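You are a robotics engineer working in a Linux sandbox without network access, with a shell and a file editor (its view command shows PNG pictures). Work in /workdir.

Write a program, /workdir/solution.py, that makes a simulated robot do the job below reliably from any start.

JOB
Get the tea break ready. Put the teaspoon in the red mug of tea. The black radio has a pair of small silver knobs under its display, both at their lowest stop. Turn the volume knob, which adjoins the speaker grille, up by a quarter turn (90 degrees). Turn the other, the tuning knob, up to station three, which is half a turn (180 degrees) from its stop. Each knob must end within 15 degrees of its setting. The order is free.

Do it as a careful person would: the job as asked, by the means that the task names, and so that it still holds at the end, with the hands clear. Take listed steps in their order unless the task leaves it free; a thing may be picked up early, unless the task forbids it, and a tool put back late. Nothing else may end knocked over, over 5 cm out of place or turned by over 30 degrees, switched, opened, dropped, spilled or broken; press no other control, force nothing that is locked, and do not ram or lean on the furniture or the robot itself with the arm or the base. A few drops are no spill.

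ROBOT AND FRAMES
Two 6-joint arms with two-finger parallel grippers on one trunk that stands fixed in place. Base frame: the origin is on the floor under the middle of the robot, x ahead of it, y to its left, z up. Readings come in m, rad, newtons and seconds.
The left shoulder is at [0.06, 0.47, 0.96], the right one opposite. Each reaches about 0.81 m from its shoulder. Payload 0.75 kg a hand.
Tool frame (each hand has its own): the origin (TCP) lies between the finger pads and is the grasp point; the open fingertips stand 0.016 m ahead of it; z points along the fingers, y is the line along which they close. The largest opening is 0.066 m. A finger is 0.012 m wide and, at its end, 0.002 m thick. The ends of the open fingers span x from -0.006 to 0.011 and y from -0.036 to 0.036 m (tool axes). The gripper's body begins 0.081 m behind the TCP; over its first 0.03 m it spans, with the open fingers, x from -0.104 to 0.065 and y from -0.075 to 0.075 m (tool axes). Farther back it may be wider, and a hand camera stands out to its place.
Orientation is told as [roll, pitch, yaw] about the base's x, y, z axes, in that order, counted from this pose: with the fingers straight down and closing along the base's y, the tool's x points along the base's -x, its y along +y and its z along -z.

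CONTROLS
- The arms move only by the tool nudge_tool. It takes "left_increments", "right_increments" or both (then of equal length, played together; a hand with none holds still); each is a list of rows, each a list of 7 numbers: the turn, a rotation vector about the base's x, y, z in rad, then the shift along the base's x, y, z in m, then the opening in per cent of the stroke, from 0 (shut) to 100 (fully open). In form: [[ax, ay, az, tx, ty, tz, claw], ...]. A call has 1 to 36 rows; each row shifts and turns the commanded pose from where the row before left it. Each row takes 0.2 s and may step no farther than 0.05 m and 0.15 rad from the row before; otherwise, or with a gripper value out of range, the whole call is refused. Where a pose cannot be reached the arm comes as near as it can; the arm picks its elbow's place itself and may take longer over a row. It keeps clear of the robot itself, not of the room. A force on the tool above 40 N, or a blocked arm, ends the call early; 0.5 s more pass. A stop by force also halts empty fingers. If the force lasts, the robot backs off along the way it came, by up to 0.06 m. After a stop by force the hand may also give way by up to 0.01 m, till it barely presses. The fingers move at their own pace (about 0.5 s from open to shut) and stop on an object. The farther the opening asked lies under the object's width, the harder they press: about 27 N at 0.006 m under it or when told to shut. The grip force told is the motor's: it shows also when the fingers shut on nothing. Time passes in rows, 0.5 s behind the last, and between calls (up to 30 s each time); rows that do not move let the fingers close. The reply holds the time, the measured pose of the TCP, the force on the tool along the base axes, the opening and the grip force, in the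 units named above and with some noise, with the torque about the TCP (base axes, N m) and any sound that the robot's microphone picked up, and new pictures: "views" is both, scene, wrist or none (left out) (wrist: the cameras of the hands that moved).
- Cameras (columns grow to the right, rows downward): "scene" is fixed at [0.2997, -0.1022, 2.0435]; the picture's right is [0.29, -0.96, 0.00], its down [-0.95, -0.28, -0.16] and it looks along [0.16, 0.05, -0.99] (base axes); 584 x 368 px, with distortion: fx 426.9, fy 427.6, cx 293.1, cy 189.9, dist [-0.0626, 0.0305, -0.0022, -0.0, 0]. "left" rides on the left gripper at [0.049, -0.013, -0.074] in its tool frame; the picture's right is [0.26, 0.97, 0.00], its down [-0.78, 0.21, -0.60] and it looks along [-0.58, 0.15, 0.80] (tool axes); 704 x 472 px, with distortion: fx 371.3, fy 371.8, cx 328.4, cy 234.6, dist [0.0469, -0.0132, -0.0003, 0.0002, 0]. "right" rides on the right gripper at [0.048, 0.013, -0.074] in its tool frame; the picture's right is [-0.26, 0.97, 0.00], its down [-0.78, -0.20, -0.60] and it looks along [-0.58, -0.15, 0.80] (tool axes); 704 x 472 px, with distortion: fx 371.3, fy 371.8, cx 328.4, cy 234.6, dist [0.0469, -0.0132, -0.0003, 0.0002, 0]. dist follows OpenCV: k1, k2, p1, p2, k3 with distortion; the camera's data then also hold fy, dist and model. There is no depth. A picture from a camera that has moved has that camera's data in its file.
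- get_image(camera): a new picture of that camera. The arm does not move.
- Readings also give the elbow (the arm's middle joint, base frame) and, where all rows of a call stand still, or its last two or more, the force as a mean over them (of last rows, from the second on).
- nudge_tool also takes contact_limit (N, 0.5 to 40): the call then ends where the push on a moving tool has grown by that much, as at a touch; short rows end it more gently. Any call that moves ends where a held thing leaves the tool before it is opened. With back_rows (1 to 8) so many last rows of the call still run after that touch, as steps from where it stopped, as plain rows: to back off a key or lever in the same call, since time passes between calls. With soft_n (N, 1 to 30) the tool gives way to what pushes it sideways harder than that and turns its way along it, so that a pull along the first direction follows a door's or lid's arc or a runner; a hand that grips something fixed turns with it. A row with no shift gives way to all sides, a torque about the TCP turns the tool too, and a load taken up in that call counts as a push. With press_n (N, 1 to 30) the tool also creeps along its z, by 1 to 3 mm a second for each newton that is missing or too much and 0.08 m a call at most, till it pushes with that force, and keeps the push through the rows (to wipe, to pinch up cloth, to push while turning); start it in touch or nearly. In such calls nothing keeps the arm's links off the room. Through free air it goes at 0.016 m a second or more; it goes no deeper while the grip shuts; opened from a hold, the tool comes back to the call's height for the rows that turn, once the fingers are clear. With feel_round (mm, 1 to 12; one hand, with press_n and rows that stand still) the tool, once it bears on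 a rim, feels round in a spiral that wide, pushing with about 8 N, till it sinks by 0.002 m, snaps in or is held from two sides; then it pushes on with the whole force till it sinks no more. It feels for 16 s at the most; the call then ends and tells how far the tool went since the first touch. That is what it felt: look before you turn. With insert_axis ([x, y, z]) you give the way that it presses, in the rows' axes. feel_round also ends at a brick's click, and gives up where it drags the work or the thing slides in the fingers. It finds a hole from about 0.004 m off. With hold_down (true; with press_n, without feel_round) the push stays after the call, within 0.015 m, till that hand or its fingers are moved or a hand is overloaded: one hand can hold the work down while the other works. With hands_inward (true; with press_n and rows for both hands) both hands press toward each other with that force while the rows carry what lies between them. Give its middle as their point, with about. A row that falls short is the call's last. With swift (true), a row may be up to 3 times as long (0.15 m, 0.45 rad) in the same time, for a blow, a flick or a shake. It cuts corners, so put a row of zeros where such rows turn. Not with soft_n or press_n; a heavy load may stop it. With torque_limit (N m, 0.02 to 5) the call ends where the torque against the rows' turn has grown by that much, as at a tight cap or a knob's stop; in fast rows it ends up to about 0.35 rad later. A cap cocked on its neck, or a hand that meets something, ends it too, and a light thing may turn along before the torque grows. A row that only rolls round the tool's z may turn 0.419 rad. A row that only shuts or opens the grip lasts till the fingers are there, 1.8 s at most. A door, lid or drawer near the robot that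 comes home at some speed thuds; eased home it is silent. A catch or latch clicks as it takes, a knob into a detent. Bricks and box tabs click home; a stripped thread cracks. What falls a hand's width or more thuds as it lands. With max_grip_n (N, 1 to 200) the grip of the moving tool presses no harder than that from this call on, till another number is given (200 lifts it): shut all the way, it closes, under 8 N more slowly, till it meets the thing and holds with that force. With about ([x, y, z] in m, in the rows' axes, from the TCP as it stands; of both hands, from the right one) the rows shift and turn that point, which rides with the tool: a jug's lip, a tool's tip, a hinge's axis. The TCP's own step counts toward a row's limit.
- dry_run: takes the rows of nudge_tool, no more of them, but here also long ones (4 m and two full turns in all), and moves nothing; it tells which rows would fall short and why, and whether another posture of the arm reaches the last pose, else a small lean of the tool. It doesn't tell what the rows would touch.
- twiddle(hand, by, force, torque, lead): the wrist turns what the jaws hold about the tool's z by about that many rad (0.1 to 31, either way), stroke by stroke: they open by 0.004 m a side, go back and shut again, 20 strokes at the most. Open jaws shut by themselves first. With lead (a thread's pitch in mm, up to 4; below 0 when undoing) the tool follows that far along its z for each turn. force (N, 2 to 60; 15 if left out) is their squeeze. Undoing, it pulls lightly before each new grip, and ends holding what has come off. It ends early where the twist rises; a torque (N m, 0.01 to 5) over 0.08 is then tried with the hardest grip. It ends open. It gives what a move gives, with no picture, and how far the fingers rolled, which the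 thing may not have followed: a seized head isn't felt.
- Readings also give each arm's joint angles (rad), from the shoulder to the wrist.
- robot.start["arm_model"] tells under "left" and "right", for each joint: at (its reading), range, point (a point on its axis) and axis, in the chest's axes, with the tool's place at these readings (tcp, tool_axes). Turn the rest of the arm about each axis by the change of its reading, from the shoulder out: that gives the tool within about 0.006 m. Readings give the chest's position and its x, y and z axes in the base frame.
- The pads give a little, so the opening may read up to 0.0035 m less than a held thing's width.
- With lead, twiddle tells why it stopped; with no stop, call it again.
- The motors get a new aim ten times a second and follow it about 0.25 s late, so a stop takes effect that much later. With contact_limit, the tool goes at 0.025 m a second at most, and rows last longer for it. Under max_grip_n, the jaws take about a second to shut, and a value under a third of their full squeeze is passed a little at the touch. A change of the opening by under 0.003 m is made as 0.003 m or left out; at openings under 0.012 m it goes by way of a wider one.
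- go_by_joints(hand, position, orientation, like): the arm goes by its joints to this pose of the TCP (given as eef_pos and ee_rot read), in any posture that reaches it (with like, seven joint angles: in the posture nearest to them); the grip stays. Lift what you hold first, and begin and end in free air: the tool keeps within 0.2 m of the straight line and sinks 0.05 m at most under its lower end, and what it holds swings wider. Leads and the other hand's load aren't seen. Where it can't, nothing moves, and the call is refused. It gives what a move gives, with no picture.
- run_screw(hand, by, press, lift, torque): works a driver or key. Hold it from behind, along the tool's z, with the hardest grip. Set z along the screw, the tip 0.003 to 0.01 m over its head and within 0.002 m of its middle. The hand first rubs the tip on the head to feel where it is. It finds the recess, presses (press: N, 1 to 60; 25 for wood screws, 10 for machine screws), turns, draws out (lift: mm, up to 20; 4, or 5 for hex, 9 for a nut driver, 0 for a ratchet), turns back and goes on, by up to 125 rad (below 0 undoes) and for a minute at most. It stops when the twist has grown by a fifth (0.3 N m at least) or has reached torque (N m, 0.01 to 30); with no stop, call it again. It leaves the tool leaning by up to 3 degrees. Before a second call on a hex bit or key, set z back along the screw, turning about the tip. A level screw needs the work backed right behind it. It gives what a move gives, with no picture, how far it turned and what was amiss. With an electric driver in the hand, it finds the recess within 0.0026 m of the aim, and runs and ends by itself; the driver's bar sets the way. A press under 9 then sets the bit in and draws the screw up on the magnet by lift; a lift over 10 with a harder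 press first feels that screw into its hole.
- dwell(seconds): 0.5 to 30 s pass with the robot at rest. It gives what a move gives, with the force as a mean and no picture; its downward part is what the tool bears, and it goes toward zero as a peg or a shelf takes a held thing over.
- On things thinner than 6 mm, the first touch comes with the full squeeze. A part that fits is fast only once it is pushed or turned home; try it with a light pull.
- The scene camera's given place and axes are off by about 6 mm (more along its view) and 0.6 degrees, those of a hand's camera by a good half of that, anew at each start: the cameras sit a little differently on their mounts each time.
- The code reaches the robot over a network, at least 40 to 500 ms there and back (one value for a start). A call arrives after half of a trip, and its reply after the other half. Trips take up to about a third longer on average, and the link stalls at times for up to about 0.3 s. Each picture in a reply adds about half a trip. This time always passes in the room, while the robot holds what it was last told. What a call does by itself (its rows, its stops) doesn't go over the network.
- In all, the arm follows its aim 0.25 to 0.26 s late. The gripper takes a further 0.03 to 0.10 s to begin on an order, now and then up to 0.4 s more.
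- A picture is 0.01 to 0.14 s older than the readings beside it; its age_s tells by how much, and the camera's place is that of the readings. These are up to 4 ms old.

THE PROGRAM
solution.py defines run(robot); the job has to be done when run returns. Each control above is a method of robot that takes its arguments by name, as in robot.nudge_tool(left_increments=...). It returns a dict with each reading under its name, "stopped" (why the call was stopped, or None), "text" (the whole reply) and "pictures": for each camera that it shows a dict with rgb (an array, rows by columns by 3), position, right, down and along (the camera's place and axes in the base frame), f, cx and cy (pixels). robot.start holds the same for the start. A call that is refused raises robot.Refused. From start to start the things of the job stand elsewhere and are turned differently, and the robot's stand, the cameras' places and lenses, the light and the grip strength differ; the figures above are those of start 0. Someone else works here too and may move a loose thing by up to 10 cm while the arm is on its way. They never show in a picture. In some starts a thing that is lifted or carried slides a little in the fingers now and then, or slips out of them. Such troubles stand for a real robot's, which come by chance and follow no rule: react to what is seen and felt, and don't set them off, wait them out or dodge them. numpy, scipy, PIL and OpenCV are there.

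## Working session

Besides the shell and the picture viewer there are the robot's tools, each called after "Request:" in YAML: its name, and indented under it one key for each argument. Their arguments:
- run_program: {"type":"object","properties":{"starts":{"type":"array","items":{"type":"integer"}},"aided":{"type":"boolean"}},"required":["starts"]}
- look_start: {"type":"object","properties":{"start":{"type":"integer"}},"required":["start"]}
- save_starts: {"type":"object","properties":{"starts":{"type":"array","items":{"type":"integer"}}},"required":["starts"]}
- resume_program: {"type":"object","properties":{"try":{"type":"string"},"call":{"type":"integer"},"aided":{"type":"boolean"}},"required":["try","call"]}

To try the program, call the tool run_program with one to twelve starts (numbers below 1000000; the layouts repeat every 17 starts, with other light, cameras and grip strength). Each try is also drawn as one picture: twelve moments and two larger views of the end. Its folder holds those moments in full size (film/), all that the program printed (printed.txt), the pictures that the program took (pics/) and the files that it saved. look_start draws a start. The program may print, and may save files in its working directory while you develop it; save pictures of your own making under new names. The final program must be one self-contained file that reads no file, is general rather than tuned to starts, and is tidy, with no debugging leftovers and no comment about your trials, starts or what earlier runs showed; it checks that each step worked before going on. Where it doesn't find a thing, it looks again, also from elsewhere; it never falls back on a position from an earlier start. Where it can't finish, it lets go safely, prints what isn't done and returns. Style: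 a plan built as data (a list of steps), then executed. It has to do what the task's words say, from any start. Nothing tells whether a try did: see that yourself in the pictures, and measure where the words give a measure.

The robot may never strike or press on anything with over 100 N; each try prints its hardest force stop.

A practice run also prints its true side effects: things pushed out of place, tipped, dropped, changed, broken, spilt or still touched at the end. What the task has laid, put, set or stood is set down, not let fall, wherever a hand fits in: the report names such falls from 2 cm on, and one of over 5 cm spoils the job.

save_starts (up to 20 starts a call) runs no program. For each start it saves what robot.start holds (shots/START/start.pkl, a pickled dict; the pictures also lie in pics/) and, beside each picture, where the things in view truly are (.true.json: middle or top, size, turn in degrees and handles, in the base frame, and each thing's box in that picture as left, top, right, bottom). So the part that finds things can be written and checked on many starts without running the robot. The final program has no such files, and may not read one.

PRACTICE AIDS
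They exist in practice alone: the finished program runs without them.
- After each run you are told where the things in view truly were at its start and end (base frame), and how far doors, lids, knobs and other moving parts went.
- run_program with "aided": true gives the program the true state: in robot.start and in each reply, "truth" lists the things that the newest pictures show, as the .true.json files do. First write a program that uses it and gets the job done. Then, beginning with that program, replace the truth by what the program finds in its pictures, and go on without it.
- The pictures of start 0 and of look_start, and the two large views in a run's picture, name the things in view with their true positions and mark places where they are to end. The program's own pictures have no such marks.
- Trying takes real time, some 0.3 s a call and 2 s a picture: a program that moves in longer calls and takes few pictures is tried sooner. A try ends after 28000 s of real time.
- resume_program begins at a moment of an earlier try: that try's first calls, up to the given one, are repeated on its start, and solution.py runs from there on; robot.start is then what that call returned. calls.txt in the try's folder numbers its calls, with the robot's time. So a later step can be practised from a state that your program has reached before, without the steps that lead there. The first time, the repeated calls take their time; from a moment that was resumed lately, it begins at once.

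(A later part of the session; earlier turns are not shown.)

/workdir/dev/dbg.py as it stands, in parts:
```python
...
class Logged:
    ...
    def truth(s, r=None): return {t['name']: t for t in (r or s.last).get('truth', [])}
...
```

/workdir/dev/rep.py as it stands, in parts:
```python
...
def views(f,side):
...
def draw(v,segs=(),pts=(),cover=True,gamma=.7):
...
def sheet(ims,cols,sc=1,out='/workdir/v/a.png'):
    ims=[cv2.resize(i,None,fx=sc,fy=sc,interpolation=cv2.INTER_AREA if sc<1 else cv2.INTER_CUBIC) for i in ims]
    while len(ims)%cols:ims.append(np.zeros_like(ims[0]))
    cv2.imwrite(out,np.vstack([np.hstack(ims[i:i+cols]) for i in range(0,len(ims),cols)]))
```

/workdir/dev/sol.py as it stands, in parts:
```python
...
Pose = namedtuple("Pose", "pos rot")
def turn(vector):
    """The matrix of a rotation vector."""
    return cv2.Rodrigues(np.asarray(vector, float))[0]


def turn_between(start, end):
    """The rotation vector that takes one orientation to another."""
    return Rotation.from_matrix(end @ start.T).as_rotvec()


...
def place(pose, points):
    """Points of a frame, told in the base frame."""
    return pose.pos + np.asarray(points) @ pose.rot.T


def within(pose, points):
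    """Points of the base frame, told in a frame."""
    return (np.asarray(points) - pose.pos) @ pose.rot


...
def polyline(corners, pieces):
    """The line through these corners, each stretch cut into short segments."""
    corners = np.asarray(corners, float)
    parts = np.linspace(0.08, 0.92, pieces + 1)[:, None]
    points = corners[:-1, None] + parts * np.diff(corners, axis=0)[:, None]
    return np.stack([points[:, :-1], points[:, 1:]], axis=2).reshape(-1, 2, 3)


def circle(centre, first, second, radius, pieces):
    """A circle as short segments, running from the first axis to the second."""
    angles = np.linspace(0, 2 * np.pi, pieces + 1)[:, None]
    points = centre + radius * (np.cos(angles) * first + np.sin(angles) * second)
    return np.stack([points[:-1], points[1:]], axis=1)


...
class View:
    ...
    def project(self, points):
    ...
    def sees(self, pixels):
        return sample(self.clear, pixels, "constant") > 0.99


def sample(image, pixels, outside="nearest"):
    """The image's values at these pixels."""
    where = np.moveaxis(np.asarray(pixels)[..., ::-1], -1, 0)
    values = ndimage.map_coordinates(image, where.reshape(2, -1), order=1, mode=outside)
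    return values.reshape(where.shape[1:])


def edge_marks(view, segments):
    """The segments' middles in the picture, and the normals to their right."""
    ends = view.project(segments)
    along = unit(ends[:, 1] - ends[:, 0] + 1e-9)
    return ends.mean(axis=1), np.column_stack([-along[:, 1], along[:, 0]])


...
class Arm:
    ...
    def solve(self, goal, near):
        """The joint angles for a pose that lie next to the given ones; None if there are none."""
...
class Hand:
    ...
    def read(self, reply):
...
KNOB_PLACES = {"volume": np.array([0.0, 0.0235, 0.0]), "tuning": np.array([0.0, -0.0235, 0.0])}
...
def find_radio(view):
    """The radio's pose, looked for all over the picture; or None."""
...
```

```bash
cd /workdir; cat dev/build.py dev/dbg.py dev/rep.py dev/lag.py dev/t_radio.py dev/lib.py dev/x4.py
```

```text
import glob,sys
src=''.join(open(f).read() for f in sorted(glob.glob('/workdir/src/*.py')))
open('/workdir/dev/sol.py','w').write(src)
if len(sys.argv)>1:
    extra='' if sys.argv[1]=='final' else ''.join(open('/workdir/dev/'+f).read() for f in sys.argv[1:])
    open('/workdir/solution.py','w').write(src+extra)


# ---- development only
import pickle as _pickle, traceback as _tb
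np.set_printoptions(precision=3, suppress=True, linewidth=200)
class Logged:
    def __init__(s, robot):
        s._r = robot; s.start = robot.start; s.Refused = robot.Refused; s.log = [('start', {}, dict(robot.start))]; s.last = robot.start
    def __getattr__(s, name):
        f = getattr(s._r, name)
        def call(**kw):
            r = f(**kw); s.log.append((name, kw, dict(r))); s.last = r
            if r.get('stopped') or 'out of reach' in r['text']: print('  [call %d]' % (len(s.log) - 1), r.get('stopped'), [l[:150] for l in r['text'].split('\n') if 'out of reach' in l])
            snd = [l for l in r['text'].split('\n') if 'sound' in l or 'heard' in l]
            if snd: print('  [call %d]' % (len(s.log) - 1), snd)
            return r
        return call
    def truth(s, r=None): return {t['name']: t for t in (r or s.last).get('truth', [])}
def logged(fn):
    def run(robot):
        r = Logged(robot)
        try: fn(r)
        except Exception: print(_tb.format_exc()[-1200:])
        finally: _pickle.dump(r.log, open('log.pkl', 'wb'))
    return run
def knobR(t,phi):
    t=np.radians(t);z=np.array([np.cos(t),0,-np.sin(t)]);y=np.array([0,1,0.]);x=np.cross(y,z)
    return turn([np.radians(phi),0,0])@np.c_[x,y,z]
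def graspR(sdir,a):
    s=heading(sdir*DEG);a=a*DEG
    z=-np.cos(a)*Z+np.sin(a)*s; y=np.cross(Z,s)
    return np.c_[np.cross(y,z),y,z]
def jgo(h,pos,rot):
    q=h.arm.solve(Pose(np.array(pos,float),rot),h.joints)
    if h.arm.room(q)<0: print('unreachable',pos,q); return False
    return h.follow([q])
import sol,pickle,numpy as np,cv2
np.set_printoptions(precision=1,suppress=True,linewidth=200)
def views(f,side):
    L=pickle.load(open(f,'rb'))
    class R: start=L[0][2]
    h=sol.Hand(R,side);out=[]
    for i,(n,kw,r) in enumerate(L):
        if side+'_eef_pos' in r:h.read(r)
        if side in r.get('pictures',{}):
            v=h.look(r);v.i=i;v.pose=h.pose;v.joints=h.joints;v.width=h.width;v.truth={t['name']:t for t in r.get('truth',[])};out.append(v)
    return out
def draw(v,segs=(),pts=(),cover=True,gamma=.7):
    im=(255*(v.rgb[...,::-1]/255)**gamma).astype(np.uint8).copy()
    if cover:
        c,_=cv2.findContours((v.clear<.5).astype(np.uint8),cv2.RETR_LIST,cv2.CHAIN_APPROX_SIMPLE);cv2.drawContours(im,c,-1,(255,128,0),1)
    for S in segs:
        for u in v.project(S).mean(1):
            if abs(u).max()<3000:cv2.circle(im,tuple((u*16).astype(int)),12,(0,255,0),-1,cv2.LINE_AA,4)
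    for u in pts:cv2.circle(im,tuple(np.array(u).astype(int)),4,(0,0,255),1)
    cv2.putText(im,str(getattr(v,'i','')),(3,18),0,.7,(0,255,255),2)
    return im
def sheet(ims,cols,sc=1,out='/workdir/v/a.png'):
    ims=[cv2.resize(i,None,fx=sc,fy=sc,interpolation=cv2.INTER_AREA if sc<1 else cv2.INTER_CUBIC) for i in ims]
    while len(ims)%cols:ims.append(np.zeros_like(ims[0]))
    cv2.imwrite(out,np.vstack([np.hstack(ims[i:i+cols]) for i in range(0,len(ims),cols)]))
import sol,pickle,sys,numpy as np
def series(f,side):
    L=pickle.load(open(f,'rb'))
    class R: start=L[0][2]
    h=sol.Hand(R,side);aim=h.aim.copy();P=h.arm.pose(aim);prev=h.joints;out=[]
    for i,(n,kw,r) in enumerate(L[1:],1):
        rows=kw.get(side+'_increments')
        if rows is None:continue
        a0=aim
        for row in rows:
            P=sol.Pose(P.pos+row[3:6],sol.turn(row[:3])@P.rot);a=h.arm.solve(P,aim);aim=aim if a is None else a
        h.read(r);out.append((i,len(rows),aim-a0,h.joints-prev,h.joints-aim,h.force,r['time']));prev=h.joints
    return out
if __name__=='__main__':
    fm=lambda v:' '.join('%4.0f'%x for x in v*1000)
    for i,n,da,mv,e,F,t in series(sys.argv[1],sys.argv[2])[int(sys.argv[3]):int(sys.argv[4])]:
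        print(i,n,'dcmd',fm(da),'| moved',fm(mv),'| e',fm(e),'| F',F.round(0))
from rep import *
import time
ims=[]
for s in(0,6,14):
    for v in views(f'../runs/009_start{s}/log.pkl','right'):
        t=time.time();d=sol.find_displays(v);r=sol.find_radio(v)
        T=v.truth.get('site radio volume knob')
        if r is not None and T:
            true=sol.Pose(np.array(T['centre'])+[-.008,-.0235,0],np.eye(3))
            tcp=sol.place(true,sol.within(r,v.pose.pos));Rt=r.rot.T@v.pose.rot
            print(s,v.i,'pos err',(tcp-v.pose.pos)*1000,'rot base',np.degrees(sol.turn_between(v.pose.rot,Rt)),'tool',np.degrees(sol.turn_between(v.pose.rot,Rt))@v.pose.rot,v.joints,round(time.time()-t,1))
        else: print(s,v.i,len(d),None)
        if s==6:ims.append(draw(v,[] if r is None else [sol.place(r,np.vstack([sol.knob_outline('volume'),sol.knob_outline('tuning'),sol.polyline(sol.GRILLE,16)]))],d))
sheet(ims,3,.66)
import numpy as np, cv2, pickle, json
from scipy.spatial.transform import Rotation as Rot
R0=np.diag([-1.,1.,-1.])
def rpy2R(r): return Rot.from_euler('xyz',r).as_matrix()@R0
def R2rpy(R): return Rot.from_matrix(R@R0.T).as_euler('xyz')
def rv(v): return Rot.from_rotvec(v).as_matrix()
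class Arm:
    def __init__(s,start,hand):
        m=start['arm_model'][hand]; s.off=np.array(start['chest position'])
        s.idx=[i for i,a in enumerate(m['axis']) if np.linalg.norm(a)>.5]
        s.at=np.array(m['at'])[s.idx]; s.rng=np.array(m['range'])[s.idx]
        s.pt=np.array(m['point'])[s.idx]+s.off; ax=np.array(m['axis'])[s.idx]; s.ax=ax/np.linalg.norm(ax,axis=1)[:,None]
        s.tcp=np.array(m['tcp'])+s.off; s.R=Rot.from_matrix(np.array(m['tool_axes']).T).as_matrix()
    def fk(s,q,full=False):
        R=np.eye(3);t=np.zeros(3);P=[];A=[]
        for i in range(6):
            P.append(R@s.pt[i]+t);A.append(R@s.ax[i])
            Ri=rv(s.ax[i]*(q[i]-s.at[i])); t=t+R@(s.pt[i]-Ri@s.pt[i]); R=R@Ri
        p=R@s.tcp+t
        if full: return p,R@s.R,np.array(P),np.array(A)
        return p,R@s.R
    def ik(s,p,R,q0,n=60):
        q=np.array(q0,float)
        for _ in range(n):
            pp,RR,P,A=s.fk(q,True)
            e=np.r_[p-pp,0.2*Rot.from_matrix(R@RR.T).as_rotvec()]
            if np.linalg.norm(e)<1e-5: break
            J=np.vstack([np.cross(A,pp-P).T,0.2*A.T])
            dq=J.T@np.linalg.solve(J@J.T+1e-5*np.eye(6),e)
            dq*=min(1,0.3/np.abs(dq).max())
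            q=np.clip(q+dq,s.rng[:,0],s.rng[:,1])
        return q,np.linalg.norm(e)
def K(p): return np.array([[p['f'],0,p['cx']],[0,p.get('fy',p['f']),p['cy']],[0,0,1.]])
def camR(p): return np.array([p['right'],p['down'],p['along']]).T
def proj(p,X):
    X=np.atleast_2d(X); c=(X-np.array(p['position']))@camR(p)
    return cv2.projectPoints(c.reshape(-1,1,3),np.zeros(3),np.zeros(3),K(p),np.array(p['dist'],float))[0].reshape(-1,2)
def rays(p,uv):
    n=cv2.undistortPoints(np.array(uv,float).reshape(-1,1,2),K(p),np.array(p['dist'],float)).reshape(-1,2)
    return np.c_[n,np.ones(len(n))]@camR(p).T
def onz(p,uv,z):
    r=rays(p,uv);o=np.array(p['position']); return o+r*((z-o[2])/r[:,2])[:,None]
def load(s): return pickle.load(open(f'/workdir/shots/{s}/start.pkl','rb'))
def truth(s,c=None):
    T={}
    for cc in ([c] if c else ['left','right','scene']):
        for t in json.load(open(f'/workdir/shots/{s}/pics/000_{cc}.true.json'))['things']: T[t['name']]=t
    return T
@logged
def run(robot):
    H=Hand(robot,'right');H.look(robot.start)
    T=robot.truth(robot.start)
    if 'site radio volume knob' not in T: T=robot.truth(robot.get_image(camera='scene'))
    kn=np.array(T['site radio volume knob']['centre'])+[-0.008,-0.0235,0]
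    jgo(H,[0.42,-0.27,1.15],knobR(55,-10));H.look()
    def at(d,t,phi,yaw,dy=0,dz=0):
        R=turn(Z*yaw*DEG)@knobR(t,phi);axis=R@[-0.58,-0.15,0.8]
        cam=kn+[0,dy,0.045+dz]-d*axis
        p=cam-R@[0.048,0.013,-0.074]
        if jgo(H,p,R):
            H.go(Pose(p,R),0.001);H.look();print(p,(H.pose.pos-p)*1000,H.joints,len(robot.log))
    at(.27,55,-10,0);at(.27,55,10,25);at(.27,55,-20,-15);at(.24,60,0,12);at(.2,55,-15,10,0.01);at(.2,45,10,10,0.01);at(.17,45,-15,10);at(.2,40,0,20,0.01,0.02);at(.17,35,15,5,0.02,0.01);at(.16,30,0,5,0.02,0.01)
```

View /workdir/start0/pics/000_scene.png

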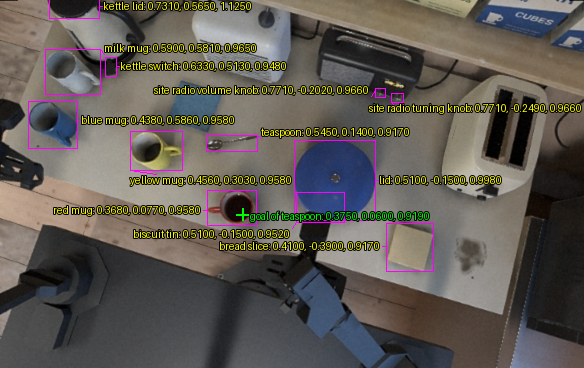

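```bash
cd /workdir/dev; python3 build.py; python3 t_radio.py; ls ../runs/009_start6 ../runs/009_start6/pics | head -40; nproc; free -g
```

```text
0 0 1 None
0 2 0 None
0 6 pos err [ 3.  -8.9 -6.4] rot base [ 1.9  3.7 -1.6] tool [-1.1  3.9  1.9] [ 0.6  0.6  0.8 -0.5  1.3  0.6] 0.4
0 9 1 None
0 16 pos err [ 2.9 -4.8 -3. ] rot base [ 2.4  3.8 -0.5] tool [-2.5  3.2  2. ] [ 0.4  0.6  0.7 -0.1  1.3  0.2] 0.3
0 24 pos err [ 3.8 -7.4 -4.6] rot base [ 2.1  5.2 -1.3] tool [-2.5  4.9  1.7] [ 0.5  0.8  0.5 -0.4  1.3  0.3] 0.4
0 31 pos err [  3.  -12.9  -6.6] rot base [ 3.9  2.1 -0.7] tool [-2.3  1.2  3.7] [ 0.4  0.5  1.1 -0.1  0.7  0.3] 0.4
0 35 2 None
0 43 pos err [  4.8 -13.2  -6. ] rot base [ 4.3  2.6 -0.8] tool [-2.6  1.   4.2] [ 0.4  0.5  1.2 -0.1  0.6  0.1] 0.4
0 51 2 None
0 59 2 None
6 0 pos err [  3.2 -19.3  -4.6] rot base [ 0.7 -4.1 -1.3] tool [-0.7 -4.1  1.3] [0.9 0.  1.1 0.  2.  0.9] 0.2
6 2 pos err [25.8  2.2 37.6] rot base [ 2.   1.8 -0.2] tool [-1.7  1.8  1.1] [ 0.7 -0.1  1.5 -0.5  1.4  0.7] 0.3
6 10 1 None
6 18 pos err [ 7.7 10.5 13.3] rot base [-3.1  2.2 -4. ] tool [4.1 2.6 2.6] [ 0.2  0.1  1.5  0.4  1.  -0.3] 0.4
6 26 pos err [ 6.1 19.4 -6.5] rot base [-1.1 -8.7 -4.7] tool [ 3.3 -6.6  6.7] [ 0.7  0.8  0.5 -0.7  1.7  0.7] 0.3
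6 33 pos err [ 1.8 10.5  8.8] rot base [-0.2 -2.3 -3.3] tool [ 2.2 -2.1  2.5] [ 0.4  0.3  1.2 -0.1  1.1  0.2] 0.3
6 37 1 None
6 40 pos err [ 4.6 10.7 21.8] rot base [ 0.4  4.6 -0.7] tool [0.2 4.2 1.9] [ 0.4  0.3  1.5 -0.   0.6  0.3] 0.4
6 48 pos err [ 6.1 20.4 19.5] rot base [-0.   4.9 -1.3] tool [-0.6  5.   0.6] [ 0.4  0.4  1.3 -0.6  0.7  0.5] 0.4
6 56 pos err [ 3.9 16.8 21.5] rot base [-0.9  4.4 -2.6] tool [1.5 4.5 2.1] [ 0.3  0.2  1.6  0.1  0.5 -0.1] 0.4
6 60 1 None
6 64 pos err [-2.3 23.6 15.6] rot base [2.1 5.3 1. ] tool [-2.2  5.1  1.7] [ 0.5  0.4  1.5 -1.   0.4  1.1] 0.4
14 0 pos err [  2.9 -24.2   3.6] rot base [4.2 2.  4.9] tool [-4.2  1.9 -5. ] [0.9 0.2 0.9 0.  2.1 0.9] 0.1
14 2 1 None
14 7 pos err [ 1.5 -0.1  5.5] rot base [4.1 2.7 0.6] tool [-3.9  2.6  1.5] [ 0.6  0.6  0.8 -0.5  1.3  0.6] 0.4
14 11 1 None
14 19 pos err [ 9.1  3.9 17.9] rot base [ 2.8  5.2 -0.4] tool [-3.2  4.5  2.3] [ 0.4  0.6  0.7 -0.1  1.3  0.2] 0.4
14 24 pos err [-2.5 -0.3  4. ] rot base [3.9 2.  0.2] tool [-3.7  1.2  2. ] [ 0.5  0.8  0.5 -0.4  1.3  0.3] 0.4
14 27 pos err [ 7.7 -5.6 21.2] rot base [ 3.2  6.2 -1. ] tool [-1.6  5.3  4.4] [ 0.4  0.5  1.1 -0.1  0.7  0.3] 0.4
14 35 pos err [-5.8  0.4  0.6] rot base [ 3.9 -1.  -2.2] tool [-0.8 -1.1  4.4] [ 0.5  0.7  0.8 -0.5  0.9  0.4] 0.4
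14 38 pos err [ 6.7 -4.9 22.4] rot base [ 2.7  5.6 -1.6] tool [-1.6  4.4  4.4] [ 0.4  0.5  1.2 -0.   0.6  0.1] 0.4
14 41 2 None
14 47 pos err [ 1.8 -5.2 10.6] rot base [ 3.2  6.  -2. ] tool [-0.   5.7  4.3] [ 0.5  0.7  1.1 -0.8  0.5  0.9] 0.3
../runs/009_start6:
calls.txt
film
film.png
log.pkl
pics
printed.txt
solution.py

../runs/009_start6/pics:
000_left.json
000_left.png
000_right.json
000_right.png
000_scene.json
000_scene.png
002_right.json
002_right.png
012_right.json
012_right.png
022_right.json
022_right.png
031_right.json
031_right.png
040_right.json
040_right.png
044_right.json
044_right.png
048_right.json
048_right.png
057_right.json
057_right.png
067_right.json
067_right.png
072_right.json
072_right.png
077_right.json
077_right.png
2
               total        used        free      shared  buff/cache   available
Mem:               3           0           3           0           0           3
Swap:              0           0           0
```

View /workdir/v/a.png

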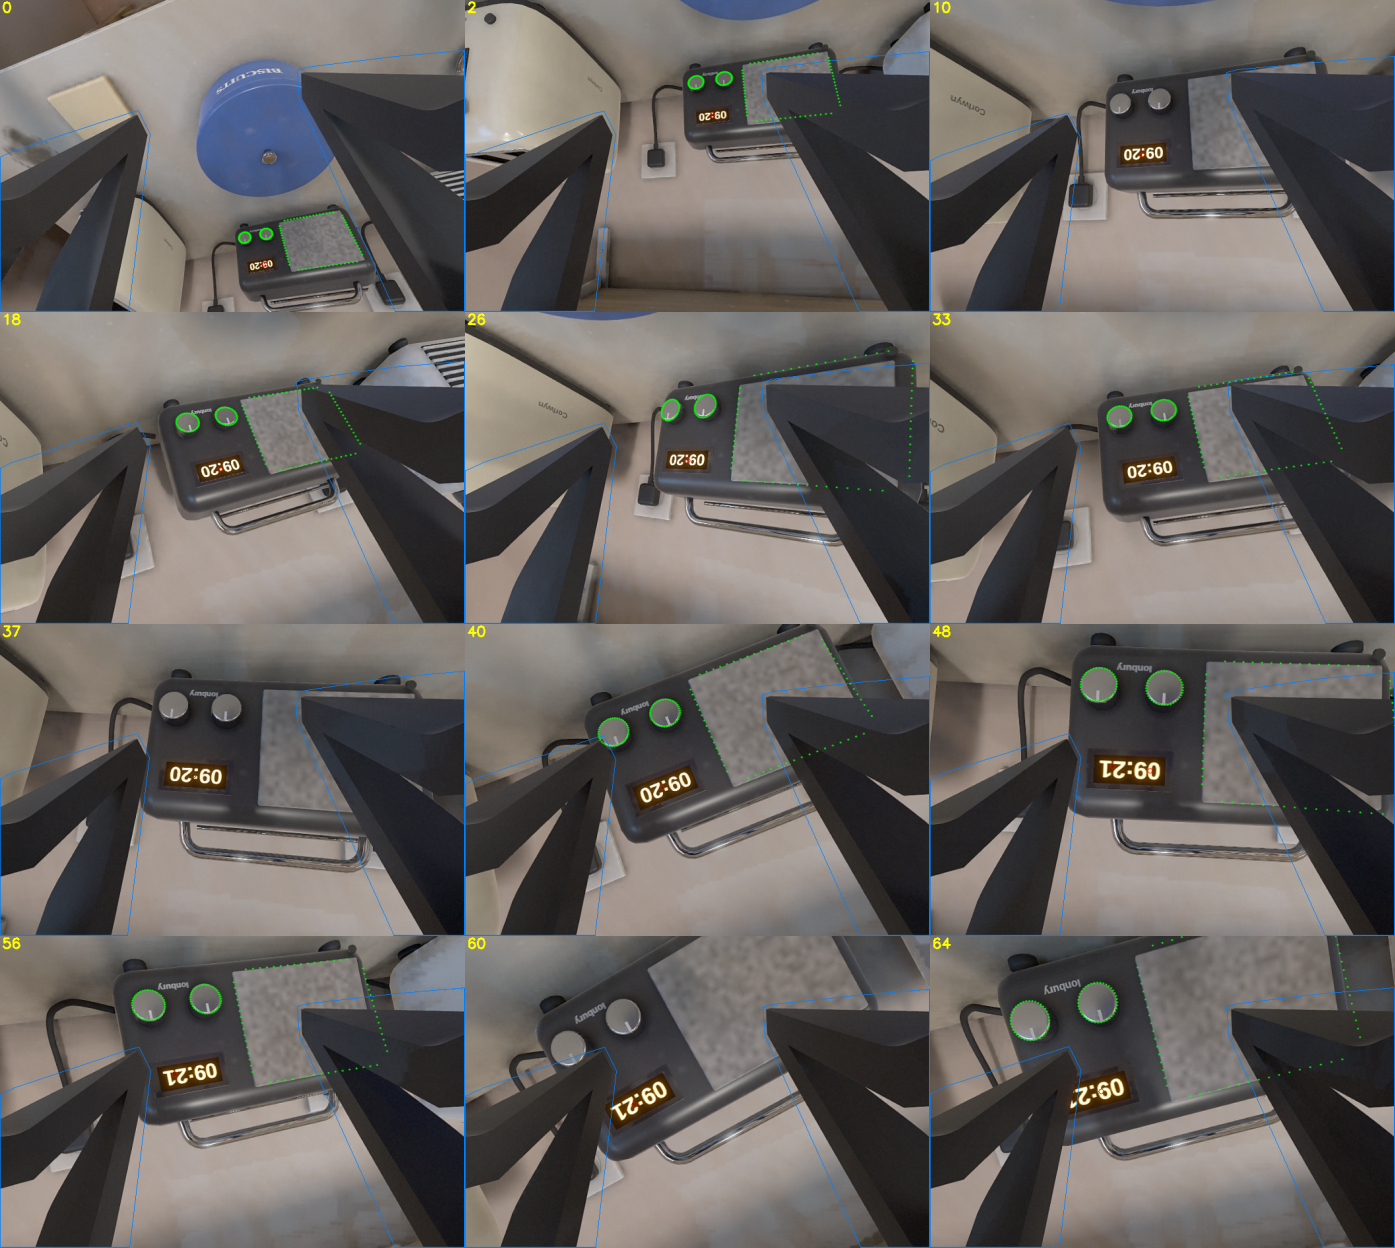

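```bash
cd /workdir/dev; cat > e7.py <<'E'
from rep import *
V=views('../runs/009_start14/log.pkl','right')
ims=[draw(v,cover=False,gamma=.6) for v in V if v.i in(0,27,38,47)]
sheet(ims,2,1)
E
python3 e7.py
```

```text
(no output)
```

View /workdir/v/a.png

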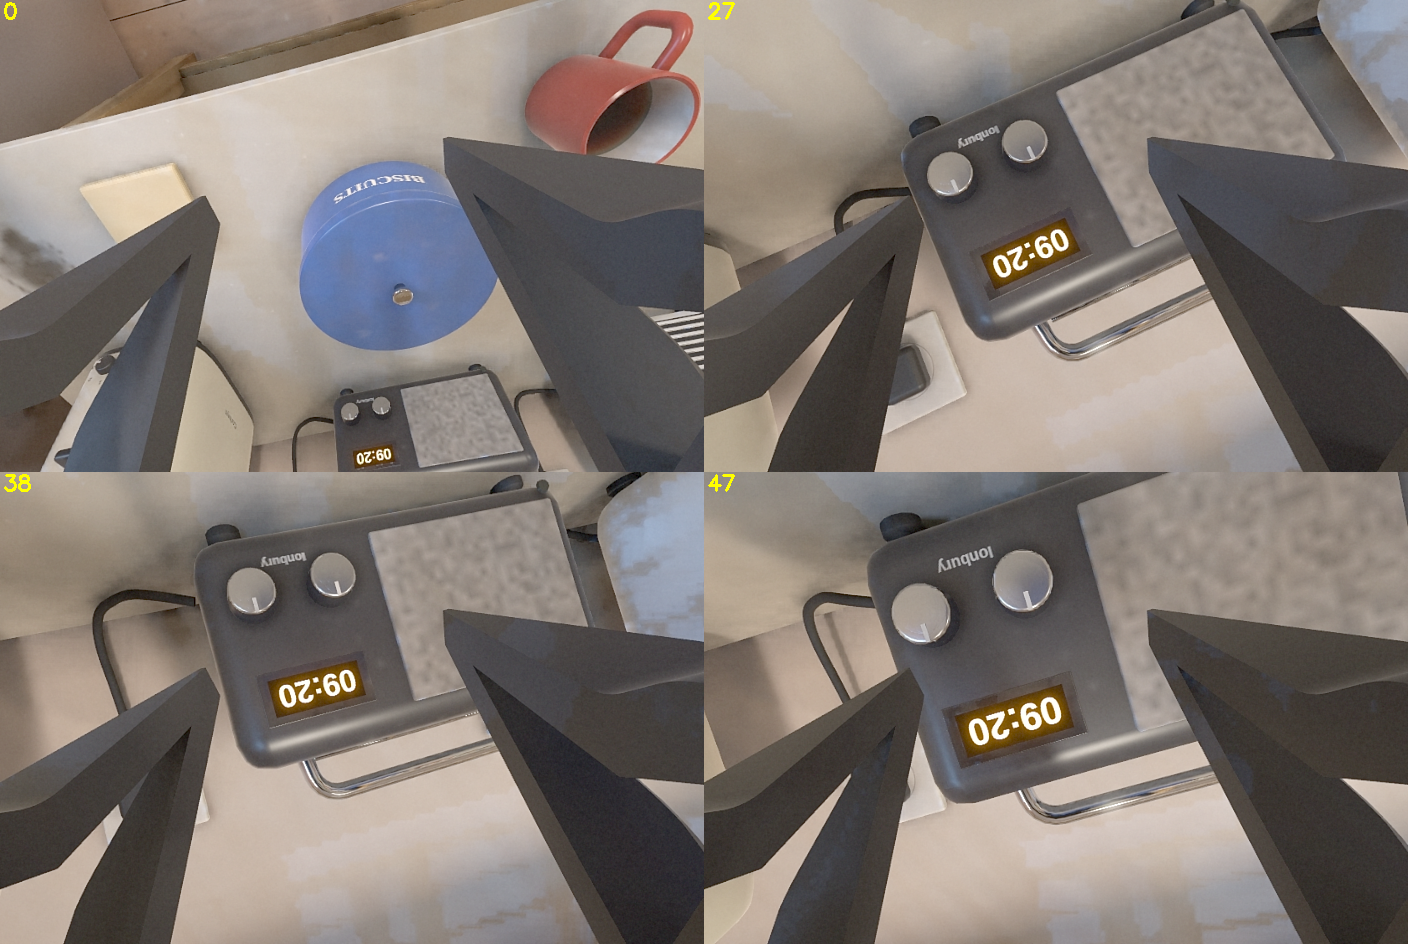

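```bash
cd /workdir/dev; cat > e8.py <<'E'
from rep import *
from sol import *
import scipy.sparse as sp
np.set_printoptions(precision=2,suppress=True,linewidth=200)
V=[]
for s in(0,6,14):
    for v in views(f'../runs/009_start{s}/log.pkl','right'):
        v.s=s;V.append(v)
def rect(x,y0,y1,z0,z1,n): return polyline([[x,y0,z0],[x,y1,z0],[x,y1,z1],[x,y0,z1],[x,y0,z0]],n)
def model(g):
    return np.vstack([circle(KNOB_PLACES['volume'],Y,Z,g[0],40),circle(KNOB_PLACES['tuning'],Y,Z,g[0],40),rect(*g[1:6],16),rect(*g[6:11],8)])
g=np.array([.0128,.015,.055,.188,-.031,.076,.015,-.0255,.0255,.047,.067])
P=[];W=[]
for v in V:
    T=v.truth.get('site radio volume knob')
    r=find_radio(v)
    if r is None: continue
    v.amber=cv2.GaussianBlur(v.rgb[...,0]-v.rgb[...,2],(0,0),.8)*2
    P.append(r);W.append(v)
x=np.r_[g,np.zeros(6*len(W))]
def pose(x,i): c=x[11+6*i:17+6*i];return Pose(P[i].pos+c[:3],turn(c[3:])@P[i].rot)
for reach in(9,9,7,5,4,3,2.5,2.5):
    obs=[]
    for i,v in enumerate(W):
        m,n=edge_marks(v,place(pose(x,i),model(x[:11])))
        off=np.arange(-reach,reach+.01,.25);spots=m[:,None]+off[:,None]*n[:,None]
        rise=sample(v.grey,spots+n[:,None])-sample(v.grey,spots-n[:,None])
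        ra=sample(v.amber,spots+n[:,None])-sample(v.amber,spots-n[:,None])
        ra[:,np.abs(off)>3]=0
        rise[144:]=ra[144:]
        f=spots[np.arange(len(m)),rise.argmax(1)];ok=v.sees(spots).all(1)&(rise.max(1)>8)
        obs.append((f,n,ok))
    def res(x):
        M=model(x[:11]).mean(1)
        return np.concatenate([((v.project(place(pose(x,i),M))-f)*n).sum(1)[ok] for i,(v,(f,n,ok)) in enumerate(zip(W,obs))])
    S=sp.lil_matrix((sum(o[2].sum() for o in obs),len(x)));k=0
    for i,o in enumerate(obs):
        S[k:k+o[2].sum(),:11]=1;S[k:k+o[2].sum(),11+6*i:17+6*i]=1;k+=o[2].sum()
    o=least_squares(res,x,loss='cauchy',f_scale=reach/5,jac_sparsity=S,x_scale='jac',max_nfev=25);x=o.x
    print(reach,x[:11]*1000,np.median(np.abs(o.fun)))
ims=[]
for i,v in enumerate(W):
    r=pose(x,i);T=v.truth.get('site radio volume knob')
    true=Pose(np.array(T['centre'])+[-.008,-.0235,0],np.eye(3))
    tcp=place(true,within(r,v.pose.pos));Rt=r.rot.T@v.pose.rot
    print(v.s,v.i,'pos err',((tcp-v.pose.pos)*1000).round(1),'rot',np.degrees(turn_between(v.pose.rot,Rt)).round(1),'knob read err',((r.pos-true.pos)*1000).round(1))
    if v.s==14: ims.append(draw(v,[place(r,model(x[:11]))]))
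sheet(ims[1:7],3,.66)
E
time python3 e8.py
```

```text
9 [ 12.99  15.59  55.59 187.28 -30.76  79.45  15.56 -26.28  26.98  47.24  68.31] 0.3430377464111647
9 [ 12.97  15.49  55.69 186.83 -30.08  79.84  15.37 -26.65  27.16  47.37  68.61] 0.29175586711647283
7 [ 12.95  15.43  55.73 186.68 -29.61  80.04  15.29 -26.77  27.15  47.46  68.75] 0.2650366639078684
5 [ 12.94  15.35  55.76 186.56 -29.27  80.22  15.09 -26.88  27.12  47.55  68.84] 0.25197056167009685
4 [ 12.94  15.21  55.78 186.5  -29.    80.38  14.91 -26.94  27.11  47.64  68.95] 0.24678156289051265
3 [ 12.94  15.09  55.81 186.44 -28.78  80.56  14.78 -26.99  27.09  47.71  69.01] 0.24247786442006958
2.5 [ 12.94  14.98  55.82 186.39 -28.61  80.71  14.58 -27.03  27.08  47.79  69.11] 0.24096167001929214
2.5 [ 12.94  14.87  55.84 186.4  -28.47  80.81  14.46 -27.07  27.07  47.86  69.18] 0.24185028597226538
0 6 pos err [  1.  -11.3  -6.9] rot [ 1.8  3.3 -0.6] knob read err [ 4.  10.6 17.8]
0 16 pos err [ 1.1 -6.6 -3. ] rot [2.5 3.5 0.1] knob read err [ 4.6  2.1 11.3]
0 24 pos err [ 2.3 -9.6 -5.3] rot [ 2.3  4.6 -0.1] knob read err [ 2.4  7.5 14.2]
0 31 pos err [  4.4 -10.1  -2.3] rot [ 2.4  4.2 -1.5] knob read err [-0.5 10.5  9.9]
0 43 pos err [ 5.2 -9.9 -1.4] rot [ 2.6  4.6 -1.6] knob read err [-0.9 10.1  8.9]
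6 0 pos err [ 3.2  5.  -0.6] rot [ 0.7 -3.9 -4.4] knob read err [-16.2  25.2 -28.1]
6 2 pos err [ 2.5  7.1 10.1] rot [ 2.  -4.2 -1. ] knob read err [-17.   -9.2 -30.4]
6 18 pos err [-0.5  3.3  4. ] rot [-0.8 -1.  -3.2] knob read err [-4.7  7.5 -6.1]
6 26 pos err [-0.6 11.   9.6] rot [ 0.9 -5.1 -1.3] knob read err [ -6.5  -9.2 -21.5]
6 33 pos err [-0.8  6.7  7.1] rot [ 0.3 -3.2 -2.1] knob read err [ -5.5  -2.3 -14.7]
6 40 pos err [-3.8 11.3 11.4] rot [ 1.  -1.2 -1.2] knob read err [  2.6 -10.2 -13.5]
6 48 pos err [-3.7 16.2 12. ] rot [ 1.7 -1.6  0.3] knob read err [  1.8 -18.6 -13.8]
6 56 pos err [-4.3 11.6 11.5] rot [ 0.9 -1.  -1.2] knob read err [  3.  -10.5 -13.4]
6 64 pos err [-6.7 25.9  9.5] rot [ 1.5  0.8 -0. ] knob read err [  7.4 -27.2  -7. ]
14 0 pos err [-1.1 -3.7  3.7] rot [4.5 1.5 2.4] knob read err [  4.9 -33.   12.6]
14 7 pos err [-3.4 -1.7  1.6] rot [3.9 1.2 1.4] knob read err [ 4.4 -8.7  4.8]
14 19 pos err [-1.7 -0.4  6.1] rot [4.1 0.1 0.5] knob read err [ 1.9 -8.5 -5.9]
14 24 pos err [-3.8 -1.8  2.9] rot [3.9 1.4 1. ] knob read err [ 5.3 -5.   1.1]
14 27 pos err [-1.  -5.8 10.4] rot [ 3.8  0.2 -1.1] knob read err [ 1.2  3.1 -9.9]
14 35 pos err [-10.6   2.4  -9.7] rot [ 4.2 -7.6 -3.3] knob read err [ 4.7 -0.6 -1.9]
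14 38 pos err [-0.4 -6.4 12. ] rot [ 3.7  0.4 -1.3] knob read err [  0.5   3.8 -12.4]
14 47 pos err [-2.9 -7.3  6.7] rot [ 3.7  2.6 -0.6] knob read err [ 5.2  4.9 -2.2]
real	0m18.017s
user	0m17.975s
sys	0m0.236s
```

View /workdir/v/a.png

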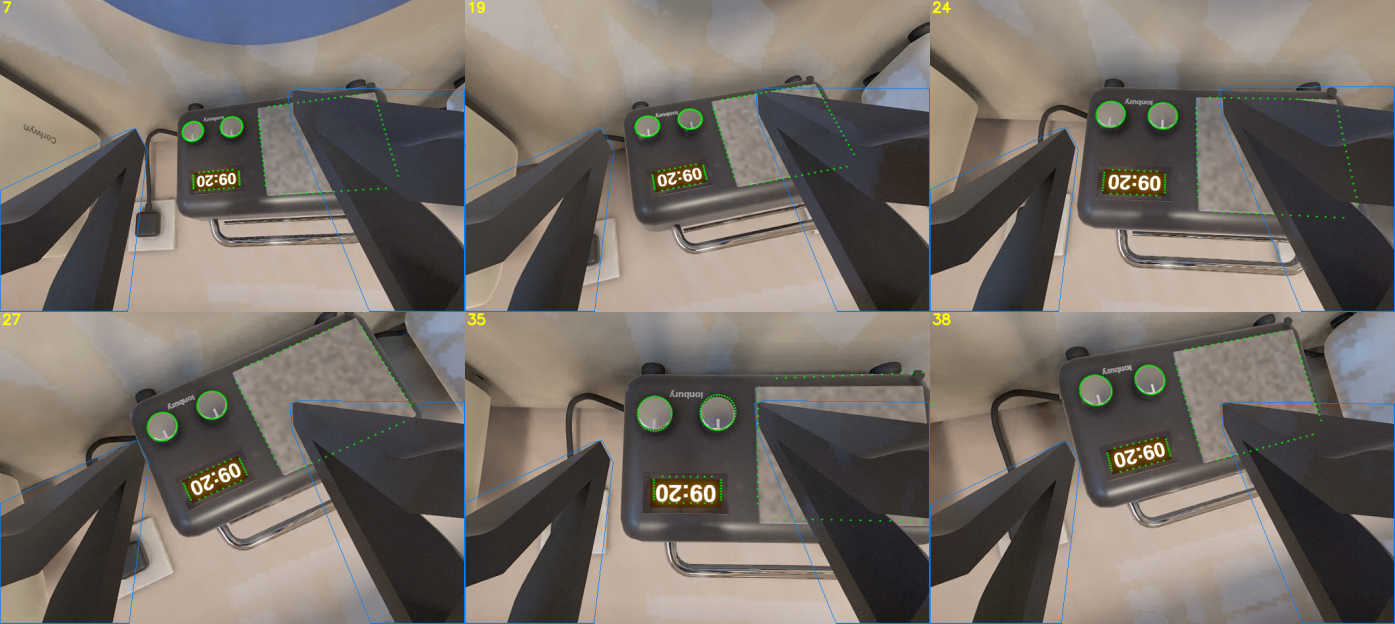

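```bash
cd /workdir/dev; python3 - <<'E'
s=open('e8.py').read()
s=s.replace("g=np.array([.0128,.015,.055,.188,-.031,.076,.015,-.0255,.0255,.047,.067])","g=np.array([.01294,.0145,.0558,.1864,-.028,.081,.014,-.027,.027,.048,.0693]);sol.GRILLE=np.array([[g[1],g[2],g[4]],[g[1],g[3],g[4]],[g[1],g[3],g[5]],[g[1],g[2],g[5]],[g[1],g[2],g[4]]])")
a=s.index("    S=sp.lil");b=s.index("ims=[]")
s=s[:a]+'''    rows=np.concatenate([np.full(o[2].sum(),i) for i,o in enumerate(obs)])
    for it in range(4):
        r0=res(x);J=np.zeros((len(r0),len(x)))
        for k in range(11):
            d=np.zeros(len(x));d[k]=1e-6;J[:,k]=(res(x+d)-r0)/1e-6
        for k in range(6):
            d=np.zeros(len(x));d[11+k::6]=1e-6;J[np.arange(len(r0)),11+6*rows+k]=(res(x+d)-r0)/1e-6
        w=1/(1+(r0/(reach/5))**2);Hh=J.T@(J*w[:,None]);x=x-np.linalg.solve(Hh+1e-3*np.eye(len(x)),J.T@(w*r0))
    print(reach,x[:11]*1000,np.median(np.abs(r0)))
print(np.sqrt(np.diag(np.linalg.inv(Hh)))[:11]*400)
'''+s[b:]
s=s.replace("(9,9,7,5,4,3,2.5,2.5)","(6,5,4,3,2.5,2.5,2.5)")
open('e8.py','w').write(s)
E
time python3 e8.py
```

```text
6 [ 12.97  13.76  56.04 188.21 -27.51  81.83  13.91 -27.38  27.14  48.32  69.77] 0.19723667136807357
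5 [ 12.97  13.91  56.07 188.37 -27.59  81.79  13.92 -27.37  27.13  48.31  69.75] 0.23616085931856062
4 [ 12.97  13.92  56.07 188.38 -27.56  81.8   13.89 -27.4   27.14  48.31  69.77] 0.24066035434479938
3 [ 12.97  13.95  56.08 188.38 -27.56  81.8   13.87 -27.4   27.13  48.32  69.78] 0.2419493138606725
2.5 [ 12.97  13.97  56.08 188.36 -27.56  81.79  13.84 -27.41  27.13  48.32  69.78] 0.24240023175279313
2.5 [ 12.97  13.95  56.09 188.36 -27.55  81.8   13.85 -27.41  27.13  48.33  69.78] 0.2419644852138401
2.5 [ 12.97  14.    56.09 188.35 -27.57  81.79  13.84 -27.4   27.12  48.32  69.78] 0.242446208108431
[0.01 0.13 0.04 0.2  0.1  0.06 0.12 0.03 0.03 0.04 0.04]
0 6 pos err [ -1.7 -12.2  -8.3] rot [ 1.9  2.6 -0.3] knob read err [ 5.5 10.3 17.1]
0 9 pos err [ 1.2 -5.5  1.8] rot [3.7 2.7 0.5] knob read err [ 4.3 -2.7  2.3]
0 16 pos err [-1.5 -8.3 -4.2] rot [2.8 2.7 0.6] knob read err [ 6.   2.2 10.5]
0 24 pos err [  0.2 -10.6  -6.4] rot [2.5 3.7 0.3] knob read err [ 3.5  7.5 13.8]
0 31 pos err [  2.8 -11.6  -3.5] rot [ 2.8  3.4 -0.8] knob read err [ 0.4 10.6  9.6]
0 43 pos err [  3.6 -11.6  -3. ] rot [ 3.   3.6 -1. ] knob read err [-0.1 10.3  8.6]
6 0 pos err [-6.9  6.3 -5.4] rot [ 0.7 -5.  -4.5] knob read err [-10.6  24.8 -32.2]
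6 2 pos err [-4.6  4.6  7.1] rot [ 2.3 -5.2 -0.6] knob read err [-13.6  -9.5 -32.8]
6 10 pos err [-4.5 10.2  8.9] rot [ 1.7 -4.5 -0.2] knob read err [ -3.6 -12.8 -20.7]
6 18 pos err [-3.3  1.7  2.9] rot [-0.6 -1.7 -3. ] knob read err [-3.1  8.1 -7.1]
6 26 pos err [-4.  10.6  9.2] rot [ 1.1 -5.7 -1. ] knob read err [ -4.8 -10.1 -22.5]
6 33 pos err [-3.2  5.3  6.7] rot [ 0.6 -3.7 -1.8] knob read err [ -4.1  -2.2 -15.7]
6 37 pos err [-4.1 10.4  9.3] rot [ 1.5 -3.9 -0.2] knob read err [ -1.5 -12.3 -16. ]
6 40 pos err [-6.4  9.8  9.8] rot [ 1.3 -2.3 -0.6] knob read err [  3.7 -10.2 -14. ]
6 48 pos err [-6.  15.4 10.8] rot [ 1.9 -2.7  0.8] knob read err [  2.6 -18.7 -14.1]
6 56 pos err [-6.6  9.8  9.6] rot [ 1.3 -2.1 -0.6] knob read err [  3.7 -10.4 -13.8]
6 60 pos err [-10.6  16.2  10.9] rot [ 2.4 -1.9  1.6] knob read err [  7.2 -21.3 -12. ]
6 64 pos err [-9.1 25.   8.7] rot [ 1.9 -0.2  0.5] knob read err [  8.5 -27.4  -7.4]
14 0 pos err [-12.8  -0.8  -2.1] rot [4.4 0.3 2.1] knob read err [ 12.1 -34.    8.7]
14 7 pos err [-6.2 -2.9  0. ] rot [4.1 0.5 1.7] knob read err [ 5.8 -9.1  4.2]
14 11 pos err [-0.9 -5.1 11.4] rot [ 4.4 -1.3 -0.5] knob read err [ -2.4  -2.6 -19.6]
14 19 pos err [-4.4 -1.7  5.5] rot [ 4.3 -0.5  0.9] knob read err [ 3.5 -8.5 -6.9]
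14 24 pos err [-5.8 -3.   2.4] rot [4.1 0.9 1.5] knob read err [ 6.4 -5.2  0.6]
14 27 pos err [-2.9 -7.4  9.3] rot [ 4.1 -0.6 -0.5] knob read err [  2.2   3.2 -10.4]
14 35 pos err [-4.5 -3.8  4. ] rot [4.  1.2 0.4] knob read err [ 5.7 -0.5 -2.2]
14 38 pos err [-2.4 -8.1 10.4] rot [ 4.  -0.6 -0.7] knob read err [  1.4   3.9 -12.8]
14 41 pos err [-3.4 -9.3  8.2] rot [ 4.  -0.  -0.2] knob read err [ 3.4  5.4 -6.9]
14 47 pos err [-4.8 -8.2  5.2] rot [3.9 1.3 0.1] knob read err [ 5.8  4.9 -2.2]
real	0m12.940s
user	0m13.988s
sys	0m0.216s
```

```bash
cd /workdir/dev; python3 lag.py ../runs/009_start6/log.pkl right 0 28; python3 lag.py ../runs/009_start14/log.pkl right 0 20
```

```text
1 8 dcmd -107 -101  386 -533 -663 -156 | moved -105  -84  386 -519 -664 -162 | e    2   16   -0   14   -0   -6 | F [11. 11.  8.]
3 8 dcmd -135  432 -230   17 -218  -20 | moved -138  406 -209    9 -223  -20 | e    0  -10   22    6   -6   -6 | F [-14.  -9.  -5.]
4 3 dcmd    7  -58   -6   -0   13   -0 | moved    2  -25   -1   -0    8    1 | e   -5   24   27    6  -11   -5 | F [ 0. -1. -9.]
5 3 dcmd   -0   51   -5    0  -10   -1 | moved    1   14   -7    2   -8   -4 | e   -4  -13   24    8   -8   -8 | F [-13.  -8.  -4.]
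6 2 dcmd    0  -48   18   -8   13   11 | moved   -1  -11    8   -7    6    5 | e   -5   23   14    9  -16  -13 | F [17. 12.  4.]
7 2 dcmd   -0   48  -22   13    0  -10 | moved    1   14   -9   10    0   -4 | e   -4  -10   27    6  -16   -7 | F [-15. -10.  -5.]
8 2 dcmd    0  -50   19  -13   -0   10 | moved   -1  -14    0   -4    3    1 | e   -6   26    9   16  -13  -16 | F [10.  8.  1.]
9 3 dcmd    1   47    3   -2   -8    1 | moved    1   11    5   -9  -10   10 | e   -6  -10   11    8  -15   -7 | F [-2.  0.  4.]
11 10 dcmd -459 -212  199  885 -171 -1031 | moved -461 -172  185  888 -146 -1033 | e   -8   30   -3   11   10   -9 | F [17.  3.  5.]
12 3 dcmd   12   44   14  -19  -26   18 | moved    3    6   26   -3  -31    2 | e  -17   -8    9   27    5  -25 | F [ 2. -0.  7.]
13 3 dcmd    4  -46  -28   -8   13    8 | moved   10  -10  -19  -17    6   15 | e  -11   27   18   18   -1  -18 | F [ 1. -0. -8.]
14 3 dcmd  -11   48   23   17   -9  -15 | moved   -5   13   12   15   -4  -14 | e   -5   -8    8   16    4  -17 | F [2. 1. 7.]
15 3 dcmd   -0  -48  -22  -14   11   15 | moved   -2  -10  -18   -6   14   12 | e   -8   31   12   24    8  -20 | F [ 4.  1. -6.]
16 3 dcmd    4   45   29    0  -20  -13 | moved    2   10   23   -3  -27  -13 | e  -10   -5    6   22   -0  -20 | F [ 1. -0.  5.]
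17 3 dcmd    0  -49  -26    8   24   16 | moved    1  -22  -11    9   24   10 | e   -9   23   21   23   -0  -26 | F [ 1.  0. -7.]
19 11 dcmd  575  689 -946 -1067  707 1088 | moved  580  621 -865 -1080  658 1135 | e   -3  -45  102   11  -48   21 | F [-21. -20.  -9.]
20 2 dcmd  -12   26  -80   28   48  -54 | moved   -8   13  -56   26   37  -41 | e    1  -57  126    8  -59   34 | F [-21. -19.  -9.]
21 2 dcmd    6   13  -25  -14   11   -5 | moved   -0    8  -18   -5    9  -12 | e   -5  -62  133   17  -62   27 | F [-22. -19. -10.]
22 2 dcmd    1    5   -6    0    2   15 | moved   -0   19  -37   -3   16    4 | e   -7  -48  102   14  -47   16 | F [-20. -18.  -9.]
23 2 dcmd    1  -56   47    7  -22    3 | moved    4  -14   33    1  -18    7 | e   -4   -6   89    8  -43   20 | F [24. 23.  9.]
24 2 dcmd   -8    0  -20    1   12  -13 | moved   -3    1  -11   -1    5  -13 | e    1   -5   98    6  -49   20 | F [ 5.  5. -5.]
25 2 dcmd   -0   -1   24    2  -10   16 | moved   -2   -0   -4    5    7    2 | e   -1   -5   70    9  -33    6 | F [20. 19.  8.]
27 7 dcmd -352 -476  700  592 -602 -556 | moved -357 -446  648  595 -582 -570 | e   -6   26   17   13  -14   -8 | F [20.  9.  7.]
28 2 dcmd   12  -30   53  -11  -20   30 | moved    9  -32   50   -8  -16   22 | e   -9   24   15   16  -10  -15 | F [21.  7.  7.]
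29 3 dcmd   -7   44    2   13   -3   -0 | moved    0    5    5    6   -3    8 | e   -1  -15   17    9  -10   -7 | F [2. 2. 6.]
30 3 dcmd   -2  -45  -19   -9   -0   -8 | moved   -3   -0  -20   -3    4   -5 | e   -2   30   16   15   -6   -4 | F [ 1. -0. -7.]
31 2 dcmd    6   -3   33   10   -4   -4 | moved    1   -2   15    9   -0  -10 | e   -7   31   -2   14   -2  -10 | F [18.  6.  5.]
32 2 dcmd   -0   -1    2  -15   -4   14 | moved    0   -1    2  -10    0    8 | e   -7   32   -3   19    2  -16 | F [12.  4.  2.]
1 8 dcmd -116 -259  596 -533 -713 -165 | moved -117 -240  592 -519 -712 -183 | e   -1   18   -4   14    1  -18 | F [12. 12.  8.]
3 10 dcmd -109  742 -736   39  -34  -86 | moved -109  685 -653   31  -72  -61 | e   -1  -39   79    6  -36    6 | F [-20. -14.  -8.]
4 2 dcmd   -0   15  -68   -0   45  -25 | moved   -2   17  -70    6   38  -27 | e   -4  -37   77   12  -44    4 | F [-22. -16. -10.]
5 2 dcmd    6  -44   18   -7    0   11 | moved    1   -2    0   -8   11    4 | e   -8    5   60   11  -32   -3 | F [ 6.  3. -3.]
6 2 dcmd    2    0    2   11  -12   -9 | moved    1    1   -3    5   -5   -6 | e   -8    6   55    5  -26    1 | F [10.  8.  2.]
8 8 dcmd -392 -262  404  773 -306 -795 | moved -390 -236  356  783 -271 -807 | e   -6   32    6   15    9  -11 | F [23.  7.  7.]
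9 2 dcmd    7  -25   49  -18  -35   20 | moved   -0  -24   46   -6  -34    7 | e  -13   33    3   26   10  -24 | F [23.  4.  6.]
10 2 dcmd    3   -2    3   -3   -1    4 | moved    2   -1    4    1   -3   -1 | e  -15   34    3   30    9  -29 | F [23.  5.  6.]
12 5 dcmd  189  290 -463 -410  266  440 | moved  194  237 -433 -427  245  461 | e   -9  -19   34   14  -12   -9 | F [-24. -12. -12.]
13 2 dcmd  -10   11  -15   24   13  -28 | moved   -3   14  -18   18   13  -23 | e   -2  -16   30    8  -12   -5 | F [-25. -11. -12.]
14 2 dcmd   -2  -45   20  -10   -0   11 | moved   -6   -1   -2    2    9   -1 | e   -5   28    8   19   -3  -17 | F [14.  8.  1.]
15 2 dcmd    8   -2    6   -3   -9    5 | moved    4   -3   16   -5  -12   10 | e   -9   28   19   18   -7  -12 | F [30. 13. 10.]
16 2 dcmd   -6   -0  -26    9   12  -13 | moved   -2   -6   -8    8    7  -12 | e   -6   22   37   17  -12  -11 | F [10.  6. -2.]
17 2 dcmd    6   42   -3  -15  -11   14 | moved   -0    0   -1  -10  -18    9 | e  -12  -20   39   21  -19  -16 | F [-10.  -5.  -3.]
18 2 dcmd    1    6   -2   11   23  -10 | moved    2   16  -20    8   37   -6 | e  -12  -11   21   18   -4  -12 | F [-25. -12. -11.]
20 4 dcmd   99  215 -237 -321   13   53 | moved  102  185 -184 -325  -16   67 | e   -8  -40   74   13  -34    1 | F [-3. -2.  3.]
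21 2 dcmd   -8   30  -53   21   30  -30 | moved   -3   24  -33   20   20  -23 | e   -3  -46   94   12  -43    8 | F [-26. -15.  -8.]
22 2 dcmd   -0    5  -20  -15   10    9 | moved   -1    8  -25  -10   12    1 | e   -4  -43   89   18  -41   -1 | F [-25. -14.  -8.]
23 2 dcmd    5  -45   21   10  -11    0 | moved    0  -11   22    3  -12    3 | e   -9   -9   91   10  -42    2 | F [ 9.  4. -1.]
25 7 dcmd -127 -311  651  350 -633   78 | moved -121 -272  576  356 -591   57 | e   -4   30   15   16   -1  -19 | F [25. 12.  4.]
```

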